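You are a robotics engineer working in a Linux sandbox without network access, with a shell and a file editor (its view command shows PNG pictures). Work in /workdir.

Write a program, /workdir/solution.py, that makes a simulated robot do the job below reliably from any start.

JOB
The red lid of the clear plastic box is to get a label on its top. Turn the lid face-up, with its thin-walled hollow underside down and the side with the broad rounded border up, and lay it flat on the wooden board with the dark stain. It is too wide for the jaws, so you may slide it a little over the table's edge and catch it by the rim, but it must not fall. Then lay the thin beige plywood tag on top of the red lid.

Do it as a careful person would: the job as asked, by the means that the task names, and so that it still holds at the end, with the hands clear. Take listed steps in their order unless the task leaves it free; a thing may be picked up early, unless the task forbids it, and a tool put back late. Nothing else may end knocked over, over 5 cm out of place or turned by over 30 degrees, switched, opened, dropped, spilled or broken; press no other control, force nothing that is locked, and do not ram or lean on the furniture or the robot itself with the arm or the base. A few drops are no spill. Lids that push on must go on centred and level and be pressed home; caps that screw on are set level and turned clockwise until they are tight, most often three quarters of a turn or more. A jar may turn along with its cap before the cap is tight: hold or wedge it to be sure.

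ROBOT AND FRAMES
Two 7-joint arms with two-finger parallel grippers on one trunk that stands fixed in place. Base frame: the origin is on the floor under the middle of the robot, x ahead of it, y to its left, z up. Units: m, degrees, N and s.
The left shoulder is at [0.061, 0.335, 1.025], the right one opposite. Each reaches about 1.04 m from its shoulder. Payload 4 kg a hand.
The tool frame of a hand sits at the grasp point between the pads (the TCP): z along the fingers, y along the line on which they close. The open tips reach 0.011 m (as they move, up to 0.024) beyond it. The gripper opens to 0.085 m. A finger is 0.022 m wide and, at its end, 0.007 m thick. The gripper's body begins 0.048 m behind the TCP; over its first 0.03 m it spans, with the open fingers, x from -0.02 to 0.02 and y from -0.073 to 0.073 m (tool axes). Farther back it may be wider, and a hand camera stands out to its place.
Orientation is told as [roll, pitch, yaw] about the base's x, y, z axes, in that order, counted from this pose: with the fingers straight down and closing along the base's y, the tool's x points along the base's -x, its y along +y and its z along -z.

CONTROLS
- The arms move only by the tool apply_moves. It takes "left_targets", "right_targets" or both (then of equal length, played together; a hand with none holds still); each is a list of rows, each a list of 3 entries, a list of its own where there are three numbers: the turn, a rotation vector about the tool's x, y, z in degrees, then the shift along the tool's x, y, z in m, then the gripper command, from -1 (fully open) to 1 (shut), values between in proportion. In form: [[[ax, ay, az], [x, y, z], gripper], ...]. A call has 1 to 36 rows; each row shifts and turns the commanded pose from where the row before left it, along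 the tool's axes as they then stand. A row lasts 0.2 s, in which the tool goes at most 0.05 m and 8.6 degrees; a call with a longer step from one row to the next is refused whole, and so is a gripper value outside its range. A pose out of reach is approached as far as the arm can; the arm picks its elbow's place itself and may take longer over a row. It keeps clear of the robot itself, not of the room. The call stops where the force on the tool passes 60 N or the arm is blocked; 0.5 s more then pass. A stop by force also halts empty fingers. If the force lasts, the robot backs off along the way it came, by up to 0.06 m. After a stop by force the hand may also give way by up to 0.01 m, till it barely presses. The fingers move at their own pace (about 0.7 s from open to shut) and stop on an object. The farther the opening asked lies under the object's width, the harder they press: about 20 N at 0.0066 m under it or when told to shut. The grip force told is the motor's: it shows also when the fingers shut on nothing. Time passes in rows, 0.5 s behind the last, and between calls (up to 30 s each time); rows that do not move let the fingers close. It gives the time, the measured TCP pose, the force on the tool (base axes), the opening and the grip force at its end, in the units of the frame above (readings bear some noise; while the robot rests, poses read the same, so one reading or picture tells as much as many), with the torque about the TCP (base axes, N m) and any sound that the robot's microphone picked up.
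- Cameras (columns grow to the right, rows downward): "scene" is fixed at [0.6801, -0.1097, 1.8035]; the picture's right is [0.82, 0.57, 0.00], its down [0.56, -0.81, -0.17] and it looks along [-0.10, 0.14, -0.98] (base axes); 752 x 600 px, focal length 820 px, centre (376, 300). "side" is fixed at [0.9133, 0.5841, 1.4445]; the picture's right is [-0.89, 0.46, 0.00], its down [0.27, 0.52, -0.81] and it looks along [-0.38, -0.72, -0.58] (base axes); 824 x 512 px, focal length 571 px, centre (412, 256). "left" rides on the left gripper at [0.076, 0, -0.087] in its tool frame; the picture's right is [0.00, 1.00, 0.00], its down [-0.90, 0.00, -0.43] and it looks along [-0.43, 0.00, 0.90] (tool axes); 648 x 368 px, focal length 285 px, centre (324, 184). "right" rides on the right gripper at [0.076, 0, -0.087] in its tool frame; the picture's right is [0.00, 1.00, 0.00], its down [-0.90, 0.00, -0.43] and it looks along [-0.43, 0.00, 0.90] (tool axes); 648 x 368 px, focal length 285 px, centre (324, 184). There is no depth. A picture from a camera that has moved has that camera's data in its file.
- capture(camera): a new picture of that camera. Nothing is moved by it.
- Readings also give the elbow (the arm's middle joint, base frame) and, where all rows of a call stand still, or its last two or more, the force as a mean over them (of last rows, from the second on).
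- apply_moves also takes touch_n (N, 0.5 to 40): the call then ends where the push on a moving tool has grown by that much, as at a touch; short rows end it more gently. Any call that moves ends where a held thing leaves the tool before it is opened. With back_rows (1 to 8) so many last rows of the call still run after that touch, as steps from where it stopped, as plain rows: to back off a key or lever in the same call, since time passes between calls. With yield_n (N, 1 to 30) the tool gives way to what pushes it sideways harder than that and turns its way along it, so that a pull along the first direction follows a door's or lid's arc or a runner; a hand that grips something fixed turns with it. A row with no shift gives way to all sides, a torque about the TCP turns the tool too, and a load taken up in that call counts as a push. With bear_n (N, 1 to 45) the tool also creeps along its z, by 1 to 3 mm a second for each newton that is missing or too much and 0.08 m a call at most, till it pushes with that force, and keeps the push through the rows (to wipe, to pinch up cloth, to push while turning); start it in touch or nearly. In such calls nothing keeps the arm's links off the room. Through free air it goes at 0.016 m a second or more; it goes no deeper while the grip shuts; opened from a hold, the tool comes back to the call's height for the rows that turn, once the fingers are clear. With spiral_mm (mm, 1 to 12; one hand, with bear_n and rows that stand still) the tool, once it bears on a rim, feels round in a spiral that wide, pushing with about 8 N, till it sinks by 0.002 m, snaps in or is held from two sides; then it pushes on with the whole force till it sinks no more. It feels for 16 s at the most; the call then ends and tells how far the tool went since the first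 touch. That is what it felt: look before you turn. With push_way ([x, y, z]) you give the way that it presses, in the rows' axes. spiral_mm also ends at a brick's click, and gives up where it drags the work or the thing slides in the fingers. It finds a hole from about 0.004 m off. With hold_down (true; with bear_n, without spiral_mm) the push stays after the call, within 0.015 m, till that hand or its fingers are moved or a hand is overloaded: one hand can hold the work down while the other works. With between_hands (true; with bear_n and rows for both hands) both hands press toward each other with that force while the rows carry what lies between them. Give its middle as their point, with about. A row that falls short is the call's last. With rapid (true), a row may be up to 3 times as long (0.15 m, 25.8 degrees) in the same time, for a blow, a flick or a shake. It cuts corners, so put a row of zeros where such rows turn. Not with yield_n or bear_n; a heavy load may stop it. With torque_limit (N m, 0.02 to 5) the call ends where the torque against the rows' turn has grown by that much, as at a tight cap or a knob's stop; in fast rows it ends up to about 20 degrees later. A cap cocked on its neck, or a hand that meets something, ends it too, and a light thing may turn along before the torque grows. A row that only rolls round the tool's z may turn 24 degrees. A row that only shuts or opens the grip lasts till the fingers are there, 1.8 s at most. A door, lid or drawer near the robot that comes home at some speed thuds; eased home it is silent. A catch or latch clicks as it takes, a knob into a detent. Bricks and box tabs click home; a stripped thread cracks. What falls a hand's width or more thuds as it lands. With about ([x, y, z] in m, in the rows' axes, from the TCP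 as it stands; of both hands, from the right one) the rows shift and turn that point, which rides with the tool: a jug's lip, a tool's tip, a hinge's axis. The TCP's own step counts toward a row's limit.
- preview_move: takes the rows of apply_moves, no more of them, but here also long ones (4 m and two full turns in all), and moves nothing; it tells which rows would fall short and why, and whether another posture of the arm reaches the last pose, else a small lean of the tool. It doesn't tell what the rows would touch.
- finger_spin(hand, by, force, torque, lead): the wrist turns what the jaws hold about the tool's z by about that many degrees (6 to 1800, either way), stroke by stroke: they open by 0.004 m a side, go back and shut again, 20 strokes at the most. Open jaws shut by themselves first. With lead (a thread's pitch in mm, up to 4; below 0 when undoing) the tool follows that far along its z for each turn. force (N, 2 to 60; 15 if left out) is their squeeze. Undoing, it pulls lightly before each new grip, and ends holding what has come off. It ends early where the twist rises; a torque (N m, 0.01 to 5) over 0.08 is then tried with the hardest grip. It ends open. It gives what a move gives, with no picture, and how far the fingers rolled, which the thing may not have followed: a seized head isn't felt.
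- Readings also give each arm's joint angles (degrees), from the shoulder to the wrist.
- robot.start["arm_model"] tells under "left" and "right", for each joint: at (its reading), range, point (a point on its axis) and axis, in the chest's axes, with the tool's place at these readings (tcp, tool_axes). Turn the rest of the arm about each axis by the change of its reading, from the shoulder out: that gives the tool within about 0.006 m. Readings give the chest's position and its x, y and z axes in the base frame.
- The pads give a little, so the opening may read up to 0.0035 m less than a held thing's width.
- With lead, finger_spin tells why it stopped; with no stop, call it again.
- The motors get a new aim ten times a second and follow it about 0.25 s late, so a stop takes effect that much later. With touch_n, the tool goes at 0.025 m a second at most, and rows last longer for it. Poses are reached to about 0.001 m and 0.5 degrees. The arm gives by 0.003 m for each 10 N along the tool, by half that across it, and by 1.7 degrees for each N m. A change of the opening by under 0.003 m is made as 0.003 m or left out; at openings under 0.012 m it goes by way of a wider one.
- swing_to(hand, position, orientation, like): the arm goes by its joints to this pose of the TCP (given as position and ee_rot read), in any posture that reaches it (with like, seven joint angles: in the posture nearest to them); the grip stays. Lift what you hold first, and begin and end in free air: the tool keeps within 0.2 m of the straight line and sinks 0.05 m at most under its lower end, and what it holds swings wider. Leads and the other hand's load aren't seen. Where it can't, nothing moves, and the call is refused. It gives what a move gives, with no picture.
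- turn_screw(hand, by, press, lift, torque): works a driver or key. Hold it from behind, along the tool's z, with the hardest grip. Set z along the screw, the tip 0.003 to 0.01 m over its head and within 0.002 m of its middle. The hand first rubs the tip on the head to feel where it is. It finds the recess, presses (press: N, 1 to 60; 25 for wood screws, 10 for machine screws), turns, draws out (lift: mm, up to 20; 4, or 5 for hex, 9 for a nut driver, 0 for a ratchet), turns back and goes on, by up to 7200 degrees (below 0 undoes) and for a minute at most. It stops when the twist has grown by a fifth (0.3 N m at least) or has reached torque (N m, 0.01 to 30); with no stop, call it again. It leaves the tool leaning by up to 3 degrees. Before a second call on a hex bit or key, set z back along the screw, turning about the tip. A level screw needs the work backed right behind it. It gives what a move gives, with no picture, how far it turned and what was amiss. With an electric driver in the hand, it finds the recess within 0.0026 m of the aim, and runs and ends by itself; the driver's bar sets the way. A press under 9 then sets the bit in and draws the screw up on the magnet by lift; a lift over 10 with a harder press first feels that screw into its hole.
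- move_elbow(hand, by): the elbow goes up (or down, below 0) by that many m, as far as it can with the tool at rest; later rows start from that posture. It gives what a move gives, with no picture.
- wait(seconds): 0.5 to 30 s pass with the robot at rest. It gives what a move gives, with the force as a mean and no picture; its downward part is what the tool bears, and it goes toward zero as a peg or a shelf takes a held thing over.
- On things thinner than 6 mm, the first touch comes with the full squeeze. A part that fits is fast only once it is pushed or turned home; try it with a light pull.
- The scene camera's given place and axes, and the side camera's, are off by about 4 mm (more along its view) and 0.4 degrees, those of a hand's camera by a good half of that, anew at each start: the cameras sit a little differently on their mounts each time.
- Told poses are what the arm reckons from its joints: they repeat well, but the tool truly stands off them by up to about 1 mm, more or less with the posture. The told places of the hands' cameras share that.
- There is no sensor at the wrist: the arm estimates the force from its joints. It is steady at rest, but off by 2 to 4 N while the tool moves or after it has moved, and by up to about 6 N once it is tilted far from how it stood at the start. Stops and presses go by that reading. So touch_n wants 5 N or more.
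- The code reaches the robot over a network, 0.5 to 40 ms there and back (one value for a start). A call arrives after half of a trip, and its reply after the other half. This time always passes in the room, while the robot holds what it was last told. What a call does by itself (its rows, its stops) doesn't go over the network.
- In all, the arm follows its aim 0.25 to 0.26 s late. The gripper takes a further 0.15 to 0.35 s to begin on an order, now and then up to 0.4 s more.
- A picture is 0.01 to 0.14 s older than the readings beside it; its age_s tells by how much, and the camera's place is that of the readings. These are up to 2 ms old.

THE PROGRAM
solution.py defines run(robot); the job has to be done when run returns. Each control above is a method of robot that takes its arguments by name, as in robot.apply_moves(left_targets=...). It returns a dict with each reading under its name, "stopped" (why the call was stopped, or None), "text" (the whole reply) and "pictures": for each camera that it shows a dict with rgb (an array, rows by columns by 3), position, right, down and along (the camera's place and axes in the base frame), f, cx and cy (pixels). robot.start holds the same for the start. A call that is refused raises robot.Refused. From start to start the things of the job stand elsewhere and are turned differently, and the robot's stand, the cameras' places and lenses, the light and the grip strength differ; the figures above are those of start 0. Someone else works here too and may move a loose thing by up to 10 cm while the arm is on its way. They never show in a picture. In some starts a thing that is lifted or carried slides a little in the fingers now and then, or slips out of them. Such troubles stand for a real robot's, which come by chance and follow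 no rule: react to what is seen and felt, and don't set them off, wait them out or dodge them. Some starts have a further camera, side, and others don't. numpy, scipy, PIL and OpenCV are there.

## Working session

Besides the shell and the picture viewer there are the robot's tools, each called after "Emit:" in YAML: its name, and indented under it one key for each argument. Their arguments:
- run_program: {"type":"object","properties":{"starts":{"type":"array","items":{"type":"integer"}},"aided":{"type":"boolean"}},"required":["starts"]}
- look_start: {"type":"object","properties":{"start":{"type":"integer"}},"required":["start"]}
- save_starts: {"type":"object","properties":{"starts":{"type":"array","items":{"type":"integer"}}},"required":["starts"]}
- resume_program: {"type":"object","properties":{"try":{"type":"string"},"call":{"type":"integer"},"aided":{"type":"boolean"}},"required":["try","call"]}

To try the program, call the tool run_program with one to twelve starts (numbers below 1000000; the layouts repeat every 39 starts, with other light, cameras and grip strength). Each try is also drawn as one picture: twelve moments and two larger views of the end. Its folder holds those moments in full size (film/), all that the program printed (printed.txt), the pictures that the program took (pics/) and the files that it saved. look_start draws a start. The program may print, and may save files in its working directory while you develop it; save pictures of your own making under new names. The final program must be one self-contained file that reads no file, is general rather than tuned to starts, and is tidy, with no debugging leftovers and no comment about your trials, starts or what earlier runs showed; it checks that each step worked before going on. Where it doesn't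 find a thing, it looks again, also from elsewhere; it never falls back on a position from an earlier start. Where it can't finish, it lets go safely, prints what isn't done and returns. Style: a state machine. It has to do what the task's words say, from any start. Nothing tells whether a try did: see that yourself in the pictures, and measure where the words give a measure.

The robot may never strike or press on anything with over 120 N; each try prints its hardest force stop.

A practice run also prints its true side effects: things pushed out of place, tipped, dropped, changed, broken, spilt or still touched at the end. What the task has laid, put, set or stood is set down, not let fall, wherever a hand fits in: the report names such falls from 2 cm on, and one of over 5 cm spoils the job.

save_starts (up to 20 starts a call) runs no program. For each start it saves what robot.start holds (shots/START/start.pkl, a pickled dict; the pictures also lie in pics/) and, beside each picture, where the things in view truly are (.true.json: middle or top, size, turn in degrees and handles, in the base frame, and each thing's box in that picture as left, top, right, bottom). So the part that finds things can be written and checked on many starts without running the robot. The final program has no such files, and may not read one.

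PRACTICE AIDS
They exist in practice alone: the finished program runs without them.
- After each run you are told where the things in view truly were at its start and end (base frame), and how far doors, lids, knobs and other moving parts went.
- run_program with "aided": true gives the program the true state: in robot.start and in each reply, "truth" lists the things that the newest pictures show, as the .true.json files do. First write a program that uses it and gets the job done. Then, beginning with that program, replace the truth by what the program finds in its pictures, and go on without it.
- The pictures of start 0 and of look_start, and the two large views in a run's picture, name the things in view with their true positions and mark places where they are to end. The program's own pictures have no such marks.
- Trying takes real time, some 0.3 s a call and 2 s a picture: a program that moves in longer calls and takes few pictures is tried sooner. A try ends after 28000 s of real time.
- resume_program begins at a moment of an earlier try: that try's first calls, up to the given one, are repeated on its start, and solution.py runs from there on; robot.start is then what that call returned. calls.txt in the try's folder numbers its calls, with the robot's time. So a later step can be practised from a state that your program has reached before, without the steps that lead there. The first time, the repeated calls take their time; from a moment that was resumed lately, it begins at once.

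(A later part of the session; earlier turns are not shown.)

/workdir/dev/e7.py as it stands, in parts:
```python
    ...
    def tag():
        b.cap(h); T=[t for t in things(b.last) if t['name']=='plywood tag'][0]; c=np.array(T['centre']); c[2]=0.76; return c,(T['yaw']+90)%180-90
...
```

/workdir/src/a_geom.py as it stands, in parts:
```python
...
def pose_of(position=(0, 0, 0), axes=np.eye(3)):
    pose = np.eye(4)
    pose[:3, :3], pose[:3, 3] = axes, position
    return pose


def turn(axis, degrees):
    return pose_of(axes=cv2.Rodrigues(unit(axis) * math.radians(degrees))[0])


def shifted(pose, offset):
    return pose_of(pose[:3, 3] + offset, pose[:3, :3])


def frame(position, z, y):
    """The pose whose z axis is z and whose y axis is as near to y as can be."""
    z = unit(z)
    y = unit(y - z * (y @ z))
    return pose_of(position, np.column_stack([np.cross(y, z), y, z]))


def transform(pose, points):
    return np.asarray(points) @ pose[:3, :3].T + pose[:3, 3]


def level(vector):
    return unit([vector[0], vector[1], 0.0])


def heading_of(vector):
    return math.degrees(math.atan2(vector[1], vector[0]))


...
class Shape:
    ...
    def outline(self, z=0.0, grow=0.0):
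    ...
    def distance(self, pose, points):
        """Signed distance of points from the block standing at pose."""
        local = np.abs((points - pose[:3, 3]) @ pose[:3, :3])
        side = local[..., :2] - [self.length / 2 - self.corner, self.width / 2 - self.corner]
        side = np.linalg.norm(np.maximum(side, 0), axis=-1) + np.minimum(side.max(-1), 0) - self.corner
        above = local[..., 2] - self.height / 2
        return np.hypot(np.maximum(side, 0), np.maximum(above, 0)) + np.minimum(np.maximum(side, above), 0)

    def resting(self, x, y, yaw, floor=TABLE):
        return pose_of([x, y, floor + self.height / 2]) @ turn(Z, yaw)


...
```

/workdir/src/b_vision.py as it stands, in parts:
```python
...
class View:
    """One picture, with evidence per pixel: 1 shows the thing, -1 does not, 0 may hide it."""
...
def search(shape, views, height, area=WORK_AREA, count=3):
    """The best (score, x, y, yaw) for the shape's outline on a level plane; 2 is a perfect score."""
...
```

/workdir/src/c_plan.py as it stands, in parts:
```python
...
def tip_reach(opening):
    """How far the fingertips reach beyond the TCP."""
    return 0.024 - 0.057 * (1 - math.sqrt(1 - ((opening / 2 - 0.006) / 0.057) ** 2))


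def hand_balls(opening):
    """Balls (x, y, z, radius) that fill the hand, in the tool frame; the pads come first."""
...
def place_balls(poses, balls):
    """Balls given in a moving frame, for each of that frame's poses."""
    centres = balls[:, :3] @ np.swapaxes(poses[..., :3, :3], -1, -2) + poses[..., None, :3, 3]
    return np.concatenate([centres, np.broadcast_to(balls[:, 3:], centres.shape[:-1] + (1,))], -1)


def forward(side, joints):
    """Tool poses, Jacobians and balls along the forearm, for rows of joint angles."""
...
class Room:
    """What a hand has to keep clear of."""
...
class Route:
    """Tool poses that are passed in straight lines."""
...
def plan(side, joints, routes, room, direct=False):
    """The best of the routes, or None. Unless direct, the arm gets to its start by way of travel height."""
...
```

```bash
cd /workdir/src; cat > d_routes.py <<'E'

# ------------------------------------------------------------------ the routes of the job

PINCH_OPENING = 0.030
TAKE_OPENING = 0.050
TAKE_DEPTH = 0.014
RELEASE_OPENING = 0.040
TAG_OPENING = 0.066
TAG_RELEASE_OPENING = 0.056
DRAG_OPENING = 0.020
RECESS_OPENING = 0.048
LEANS = (0, 10, -10, 20, -20, 30, -30, 40, -40, 48, -48, 56, -56)
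PARK_JOINTS = np.array([4.0, 16.0, 0.0, 72.0, 0.0, 92.0, -152.0])


def direction(heading):
    return turn(Z, heading)[:3, 0]


def turned_about(pose, point, axis, degrees):
    return pose_of(point) @ turn(axis, degrees) @ pose_of(-np.asarray(point)) @ pose


def backed(pose, distance):
    return shifted(pose, -distance * pose[:3, 2])


def tips_at(point, down, closing, lean, opening):
    """The tool pose with the fingertips' lowest edge at point, leaning from down about the closing line."""
    pose = turn(closing, lean) @ frame([0, 0, 0], down, closing)
    edge = transform(pose, [FINGER_HALF_WIDTH * np.clip(5 * pose[:3, 0] @ down, -1, 1), 0, tip_reach(opening)])
    return shifted(pose, point - edge)


def look_routes(side, point, distance):
    """Poses whose camera looks steeply down at the point."""
    routes = []
    for swerve, slant, flip in product((0, 25, -25, 55, -55, 90, -90), (8, 20, 32, 44), (1, -1)):
        ahead = direction(heading_of(point - SHOULDER * [1, side, 1]) + swerve)
        sight = turn(np.cross(Z, ahead), -slant)[:3, :3] @ -Z
        camera = frame(point - distance * sight, sight, flip * ahead)
        routes.append(Route([camera @ np.linalg.inv(HAND_CAMERA)], slant / 30 + abs(swerve) / 200))
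    return routes


def meeting_pose(taker_side):
    """Where the lid changes hands: hollow side up, its x axis toward the hand that takes it."""
    return frame([0.60, 0.02 * taker_side, 0.91], -Z, direction(20 * taker_side) * taker_side)


def take_pose(lid, flip):
    """The grip across the lid's thickness, at the end to which its x axis points."""
    position = transform(lid, [LID.length / 2 - TAKE_DEPTH + tip_reach(LID.height), 0, 0])
    return frame(position, -lid[:3, 0], flip * lid[:3, 2])


def pinch_routes(lid, meeting):
    """Above the wall, at the wall, lifted, carried to the meeting, and clear of the lid again."""
    routes = []
    for yaw, (normal, size), flip, lean in product((0, 180), [(-X, LID.length), (Y, LID.width), (-Y, LID.width)],
                                                   (1, -1), LEANS):
        pose = lid @ turn(Z, yaw)
        foot = transform(pose, normal * (size - LID_WALL) / 2 + Z * (LID_HOLLOW - LID.height / 2))
        grasp = tips_at(foot, pose[:3, 2], flip * pose[:3, :3] @ normal, lean, PINCH_OPENING)
        held = np.linalg.inv(grasp) @ pose
        passing = meeting @ np.linalg.inv(held)
        raised = shifted(grasp, 0.07 * Z + 0.04 * level(meeting[:3, 3] - lid[:3, 3]))
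        poses = [backed(grasp, 0.06), grasp, shifted(grasp, 0.02 * Z), raised, passing,
                 shifted(passing, 0.03 * Z), shifted(passing, 0.13 * Z)]
        routes.append(Route(poses, abs(lean) / 35 + gap(grasp, passing)[1] / 200 + 0.8 * (size == LID.width), held, 3))
    return routes


def turn_routes(lid):
    """Before the lid's end, around it, and rolled over with the camera passing on top."""
    routes = []
    for flip in (1, -1):
        grip = take_pose(lid, flip)
        roll = 90 * np.sign(grip[2, 1])
        poses = [backed(grip, 0.06), grip, grip @ turn(Z, roll), grip @ turn(Z, 2 * roll)]
        routes.append(Route(poses, 0.0, np.linalg.inv(grip) @ lid, 1))
    return routes


def set_down_route(held, board, heading):
    """Above the board, the lid's far end on it, the near end lowered, the finger drawn out, and away.

    As it slides off the finger the lid moves forward a little, so it is set down that much short.
    """
    ahead = direction(heading)
    across = np.cross(Z, ahead)
    middle = transform(board, Z * BOARD.height / 2)
    flat = frame(middle + Z * LID.height / 2 - 0.005 * ahead, Z, -across)
    corners = transform(flat, LID.outline(-LID.height / 2 - 0.003))
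    rim = np.linspace(corners, np.roll(corners, 1, 0), 40).reshape(-1, 3)
    pivot = middle + ahead * ((rim[BOARD.distance(board, rim) < 0] - middle) @ ahead).max()
    hand = flat @ np.linalg.inv(held)
    seated = turned_about(hand, pivot, across, 18)
    lower = -np.sign(hand[2, 1])
    rest = transform(hand, [0, lower * LID.height / 2, tip_reach(LID.height) - TAKE_DEPTH])
    steep = turn(across, 40) @ hand
    pad = transform(steep, [0, lower * RELEASE_OPENING / 2, tip_reach(RELEASE_OPENING) - TAKE_DEPTH])
    low = shifted(steep, rest + 0.016 * Z - pad)
    poses = [shifted(seated, 0.05 * Z), seated, low, shifted(low, -0.03 * ahead), shifted(low, 0.1 * Z - 0.035 * ahead)]
    skew = abs((heading - heading_of(board[:3, 0]) + 90) % 180 - 90)
    return Route(poses, max((15 - skew) / 20, (skew - 15) / 75), held)


def set_down_routes(held, board):
    return [set_down_route(held, board, heading) for heading in range(-140, 141, 7)]


def recess_routes(lid, board):
    """Above the face-up lid's recess, in it, lifted, over the board, on it, and away."""
    routes = []
    for flip, lean, skew in product((1, -1), LEANS[:9], (20, -20, 45, -45, 70, -70, 90)):
        floor = transform(lid, Z * (LID.height / 2 - LID_RECESS))
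        grasp = tips_at(floor, -lid[:3, 2], flip * lid[:3, 1], lean, RECESS_OPENING)
        held = np.linalg.inv(grasp) @ lid
        for half_turn in (0, 180):
            goal = LID.resting(*board[:2, 3], heading_of(board[:3, 0]) + skew + half_turn, TABLE + BOARD.height)
            laid = goal @ np.linalg.inv(held)
            carry = max(grasp[2, 3], laid[2, 3]) + 0.015
            poses = [backed(grasp, 0.08), grasp, shifted(grasp, (carry - grasp[2, 3]) * Z),
                     shifted(laid, (carry - laid[2, 3]) * Z), laid, backed(laid, 0.08)]
            routes.append(Route(poses, abs(lean) / 30 + gap(grasp, laid)[1] / 90 + abs(skew) / 150, held, 2))
    return routes


def lay_routes(held, lid):
    """Over the lid's recess with the tag, down in it, and away; lengthwise the tag fits between the borders."""
    routes = []
    for skew, half_turn in product((0, 12, -12, 40, -40, 65, -65, 90), (0, 180)):
        goal = lid @ pose_of(Z * (LID.height / 2 - LID_RECESS + TAG.height / 2)) @ turn(Z, skew + half_turn)
        laid = goal @ np.linalg.inv(held)
        routes.append(Route([shifted(laid, 0.06 * Z), laid, shifted(laid, 0.08 * Z)], min(abs(skew) / 25, 1.8)))
    return routes


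def tag_routes(tag, lid):
    """Above the tag, around its long edges, lifted, and on to the lid."""
    routes = []
    for flip, lean, along in product((1, -1), LEANS, (0, 0.018, -0.018)):
        foot = transform(tag, [along, 0, -TAG.height / 2])
        grasp = tips_at(foot, -Z, flip * tag[:3, 1], lean, TAG_OPENING)
        poses = [shifted(backed(grasp, 0.03), 0.04 * Z), grasp, shifted(backed(grasp, 0.04), 0.04 * Z)]
        for lay in lay_routes(np.linalg.inv(grasp) @ tag, lid):
            cost = lay.cost + (lean / 40) ** 2 + abs(along) * 40 + gap(grasp, lay.poses[1])[1] / 300
            routes.append(Route(poses + lay.poses, cost))
    return routes


def drag_routes(side, tag, shift):
    """Above the tag, the fingertips on it, drawn along the table by shift, and lifted."""
    routes = []
    toward = heading_of(tag[:3, 3] - SHOULDER * [1, side, 1])
    for swerve, flip, lean, along in product((0, 20, -20, 45, -45), (1, -1), (15, 30, 42, 50, 58), (0, 0.02, -0.02)):
        across = direction(toward + swerve + 90)
        press = tips_at(transform(tag, [along, 0, TAG.height / 2]), -Z, flip * across, -flip * lean, DRAG_OPENING)
        poses = [shifted(backed(press, 0.03), 0.04 * Z), press, shifted(press, shift), shifted(press, shift + 0.06 * Z)]
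        routes.append(Route(poses, (lean / 50) ** 2 + abs(along) * 25 + abs(swerve) / 200))
    return routes

E
cd ..; cat > dev/tplan.py <<'E'
import sys,pickle,json,glob,time
exec(''.join(open(f).read() for f in sorted(glob.glob('src/[a-d]_*.py'))))
np.set_printoptions(precision=3,suppress=True,linewidth=200)
def world(s):
    th={}
    for f in glob.glob(f'/workdir/shots/{s}/pics/*.true.json'):
        for t in json.load(open(f))['things']:
            if t['size'][0]!=0.1: th[t['name']]=t
    d=pickle.load(open(f'shots/{s}/start.pkl','rb')); V=[View(d['pictures']['scene'],False)]
    W={}
    t=th['lid']; W[LID]=pose_of(t['centre'])@turn(Z,t['yaw'])@turn(X,t['tilt'])
    if W[LID][0,2]*1>0: W[LID]=pose_of(t['centre'])@turn(Z,t['yaw'])@turn(X,-t['tilt'])
    for sh,n in((BOARD,'brown wooden board'),(TAG,'plywood tag'),(BOX,'lidded box')):
        if n in th: W[sh]=sh.resting(*th[n]['centre'][:2],th[n]['yaw'])
    if BOX not in W:
        sc,x,y,yaw=search(BOX,V,TABLE+.045)[0]
        if y<0: W[BOX]=BOX.resting(x,y,yaw)
    sc,x,y,yaw=search(JAR,V,TABLE+.18)[0]; _,lx,ly,_=search(LID,V,TABLE+.015)[0]
    W[JAR]=JAR.resting(x-lx+W[LID][0,3],y-ly+W[LID][1,3],0)
    return W
def balls(side,q,w=0.085):
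    p,_,f=forward(side,q[None]); return np.vstack([place_balls(p[0],hand_balls(w)),f[0]])
def lean(p): return math.degrees(math.acos(-p[2,2]))
if __name__=='__main__':
  print(forward(1,PARK_JOINTS[None])[0][0])
  for s in map(int,sys.argv[1:]):
    W=world(s); W[TRUNK]=TRUNK.resting(0,0,0,0); out='%2d'%s
    for ts in(1,-1):
        t0=time.time(); M=meeting_pose(ts)
        R=[Route(t.poses+d.poses,d.cost,t.held,1) for t in turn_routes(M) for d in set_down_routes(t.held,W[BOARD])]
        B={k:v for k,v in W.items() if k is not LID}
        r=plan(ts,PARK_JOINTS,R,Room(B,balls(-ts,PARK_JOINTS),0.04,(BOARD,TAG)))
        out+=' |T%+d '%ts+('None' if r is None else '%.1f h%4.0f'%(r.cost,heading_of(r.poses[-1][:3,2])))
        ob=np.vstack([balls(ts,PARK_JOINTS)]+[place_balls(take_pose(M,f),hand_balls(0.05)) for f in(1,-1)])
        ob=np.vstack([balls(ts,PARK_JOINTS)])
        r=plan(-ts,PARK_JOINTS,pinch_routes(W[LID],M),Room(W,ob,0.03,(LID,TAG)))
        out+=' P '+('None' if r is None else '%.1f l%2.0f %s'%(r.cost,lean(r.poses[1]),'end' if abs(r.held[1,0])>.5 else 'sid'))
        out+=' %.1fs'%(time.time()-t0)
    W[LID]=LID.resting(*W[BOARD][:2,3],-70,TABLE+.014)
    for sd in(1,-1):
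        t0=time.time()
        r=plan(sd,PARK_JOINTS,tag_routes(W[TAG],W[LID]),Room(W,balls(-sd,PARK_JOINTS),TAG_OPENING,(TAG,LID)))
        out+=' |tag%+d '%sd+('None' if r is None else '%.1f l%2.0f'%(r.cost,lean(r.poses[1])))+' %.1fs'%(time.time()-t0)
    print(out,flush=True)
E
export OMP_NUM_THREADS=1; (python dev/tplan.py $(seq 0 19) > v/p1.txt &  python dev/tplan.py $(seq 20 38) > v/p2.txt; wait); cat v/p1.txt v/p2.txt
```

```text
[[-0.848  0.53   0.     0.489]
 [ 0.53   0.848 -0.     0.299]
 [-0.     0.    -1.     1.131]
 [ 0.     0.     0.     1.   ]]
 0 |T+1 0.6 h-105 P 0.7 l11 end 0.9s |T-1 0.3 h  56 P 1.2 l31 end 0.9s |tag+1 0.5 l20 0.4s |tag-1 None 0.1s
 1 |T+1 0.7 h-105 P 0.5 l10 end 1.3s |T-1 0.6 h  63 P 0.7 l20 end 0.7s |tag+1 0.7 l20 0.6s |tag-1 1.0 l20 0.6s
 2 |T+1 0.4 h -70 P 0.7 l20 end 1.0s |T-1 0.5 h 119 P 0.7 l20 end 0.7s |tag+1 0.6 l20 0.5s |tag-1 None 0.1s
 3 |T+1 0.3 h-112 P 0.9 l 1 sid 1.2s |T-1 0.3 h  98 P 1.2 l29 end 1.1s |tag+1 0.8 l10 0.5s |tag-1 0.7 l20 0.6s
 4 |T+1 0.9 h -49 P 0.6 l10 end 1.0s |T-1 0.5 h  35 P 0.9 l30 end 1.0s |tag+1 0.8 l10 0.5s |tag-1 3.6 l40 0.5s
 5 |T+1 0.6 h-105 P 0.7 l20 end 0.8s |T-1 0.3 h  56 P 0.9 l30 end 0.8s |tag+1 None 0.1s |tag-1 2.1 l48 0.5s
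 6 |T+1 0.4 h -42 P 0.7 l20 end 1.0s |T-1 0.9 h  98 P 0.9 l30 end 0.9s |tag+1 None 0.1s |tag-1 None 0.1s
 7 |T+1 0.8 h -70 P 0.7 l20 end 0.8s |T-1 0.6 h 119 P 0.9 l30 end 0.7s |tag+1 0.9 l30 0.5s |tag-1 None 0.1s
 8 |T+1 0.9 h -70 P 0.6 l19 end 0.8s |T-1 0.8 h 119 P 1.0 l29 end 0.9s |tag+1 None 0.1s |tag-1 0.7 l20 0.5s
 9 |T+1 1.0 h -98 P 0.7 l20 end 1.0s |T-1 0.5 h  42 P 0.9 l30 end 0.9s |tag+1 0.9 l30 0.5s |tag-1 None 0.1s
10 |T+1 0.4 h -84 P 0.4 l 9 end 0.9s |T-1 0.4 h  98 P 0.9 l29 end 0.8s |tag+1 1.5 l30 0.5s |tag-1 1.0 l20 0.5s
11 |T+1 0.4 h -84 P 0.6 l10 end 1.0s |T-1 0.3 h  98 P 0.7 l20 end 0.8s |tag+1 None 0.1s |tag-1 None 0.1s
12 |T+1 0.8 h-105 P 0.7 l19 end 1.0s |T-1 0.5 h  56 P 1.2 l39 end 0.8s |tag+1 2.2 l40 0.5s |tag-1 1.4 l40 0.5s
13 |T+1 0.7 h-105 P 0.7 l20 end 0.9s |T-1 0.5 h  63 P 0.7 l20 end 0.6s |tag+1 0.9 l30 0.5s |tag-1 None 0.1s
14 |T+1 0.4 h -91 P 2.8 l11 end 0.8s |T-1 0.3 h  84 P None 0.7s |tag+1 0.8 l30 0.5s |tag-1 None 0.1s
15 |T+1 0.5 h-105 P 0.7 l19 end 0.9s |T-1 0.3 h  56 P 0.9 l29 end 0.8s |tag+1 None 0.1s |tag-1 0.6 l20 0.5s
16 |T+1 0.4 h -84 P 0.7 l20 end 1.4s |T-1 0.3 h  91 P 0.7 l20 end 0.7s |tag+1 0.6 l20 0.5s |tag-1 1.7 l40 0.5s
17 |T+1 0.5 h-105 P 0.7 l20 end 0.9s |T-1 0.4 h  63 P 0.9 l30 end 0.8s |tag+1 0.6 l10 0.5s |tag-1 1.2 l30 0.5s
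18 |T+1 0.3 h -77 P 0.4 l10 end 0.8s |T-1 0.3 h 105 P 0.7 l20 end 0.8s |tag+1 1.4 l10 0.5s |tag-1 1.3 l10 0.6s
19 |T+1 0.6 h -84 P 0.5 l10 end 1.0s |T-1 0.3 h  77 P 0.7 l20 end 0.8s |tag+1 None 0.1s |tag-1 None 0.1s
[[-0.848  0.53   0.     0.489]
 [ 0.53   0.848 -0.     0.299]
 [-0.     0.    -1.     1.131]
 [ 0.     0.     0.     1.   ]]
20 |T+1 0.4 h -91 P 0.5 l10 end 0.8s |T-1 0.4 h  84 P 0.7 l20 end 0.8s |tag+1 0.6 l 0 0.5s |tag-1 0.9 l10 0.5s
21 |T+1 0.3 h -77 P 0.7 l20 end 1.0s |T-1 0.3 h 105 P 0.9 l30 end 0.8s |tag+1 2.7 l40 0.9s |tag-1 4.2 l56 0.3s
22 |T+1 0.4 h -63 P 0.6 l 8 end 1.1s |T-1 0.5 h 105 P 0.7 l18 end 0.8s |tag+1 0.7 l20 0.5s |tag-1 2.0 l40 0.5s
23 |T+1 0.9 h-126 P 0.4 l10 end 0.9s |T-1 1.0 h 126 P 0.7 l20 end 0.7s |tag+1 0.6 l10 0.6s |tag-1 0.7 l20 0.5s
24 |T+1 0.8 h -98 P 0.7 l20 end 0.9s |T-1 0.4 h  56 P 1.0 l20 end 0.8s |tag+1 0.9 l30 0.5s |tag-1 None 0.1s
25 |T+1 0.7 h -98 P 2.4 l11 end 0.8s |T-1 1.2 h  98 P 0.8 l11 end 0.9s |tag+1 0.7 l20 0.4s |tag-1 2.3 l48 0.5s
26 |T+1 0.7 h -56 P 0.6 l10 end 0.9s |T-1 1.1 h 112 P 0.7 l20 end 0.9s |tag+1 None 0.1s |tag-1 None 0.1s
27 |T+1 0.3 h -63 P 0.6 l19 end 0.9s |T-1 0.3 h  84 P 1.3 l39 end 0.8s |tag+1 0.9 l30 0.8s |tag-1 None 0.1s
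28 |T+1 0.6 h  -7 P 1.0 l21 end 0.8s |T-1 1.2 h  21 P 1.3 l31 end 0.8s |tag+1 2.0 l40 0.4s |tag-1 2.0 l40 0.4s
29 |T+1 0.5 h-112 P 0.6 l10 end 0.9s |T-1 0.5 h  63 P 0.7 l20 end 1.0s |tag+1 0.5 l10 0.6s |tag-1 None 0.1s
30 |T+1 0.6 h-105 P 0.7 l20 end 1.0s |T-1 0.5 h  63 P 0.7 l20 end 0.7s |tag+1 0.6 l10 0.6s |tag-1 0.9 l20 0.5s
31 |T+1 0.9 h -56 P 0.6 l10 end 1.0s |T-1 0.7 h  49 P 0.9 l30 end 0.8s |tag+1 None 0.1s |tag-1 None 0.1s
32 |T+1 0.3 h -56 P 0.8 l11 end 0.8s |T-1 0.8 h  91 P 1.4 l31 end 0.9s |tag+1 0.9 l30 0.4s |tag-1 1.8 l40 0.5s
33 |T+1 0.4 h-119 P 0.4 l10 end 0.9s |T-1 0.4 h  63 P 0.7 l20 end 0.9s |tag+1 None 0.1s |tag-1 None 0.1s
34 |T+1 0.3 h -98 P 0.7 l19 end 0.9s |T-1 0.3 h  49 P 1.0 l29 end 0.8s |tag+1 4.9 l56 0.2s |tag-1 1.8 l30 0.4s
35 |T+1 0.6 h-126 P 0.6 l10 end 0.6s |T-1 0.9 h  70 P 0.7 l20 end 0.8s |tag+1 0.9 l20 0.4s |tag-1 None 0.1s
36 |T+1 0.3 h -77 P 0.7 l20 end 1.0s |T-1 0.4 h 105 P 0.7 l20 end 0.8s |tag+1 None 0.1s |tag-1 None 0.1s
37 |T+1 0.8 h-112 P 0.7 l18 end 1.1s |T-1 1.0 h 133 P 0.7 l18 end 0.6s |tag+1 0.4 l10 0.6s |tag-1 0.4 l10 0.6s
38 |T+1 1.0 h -49 P 0.7 l20 end 0.9s |T-1 0.8 h  49 P 0.7 l20 end 0.7s |tag+1 3.6 l40 0.5s |tag-1 4.6 l56 0.3s
```

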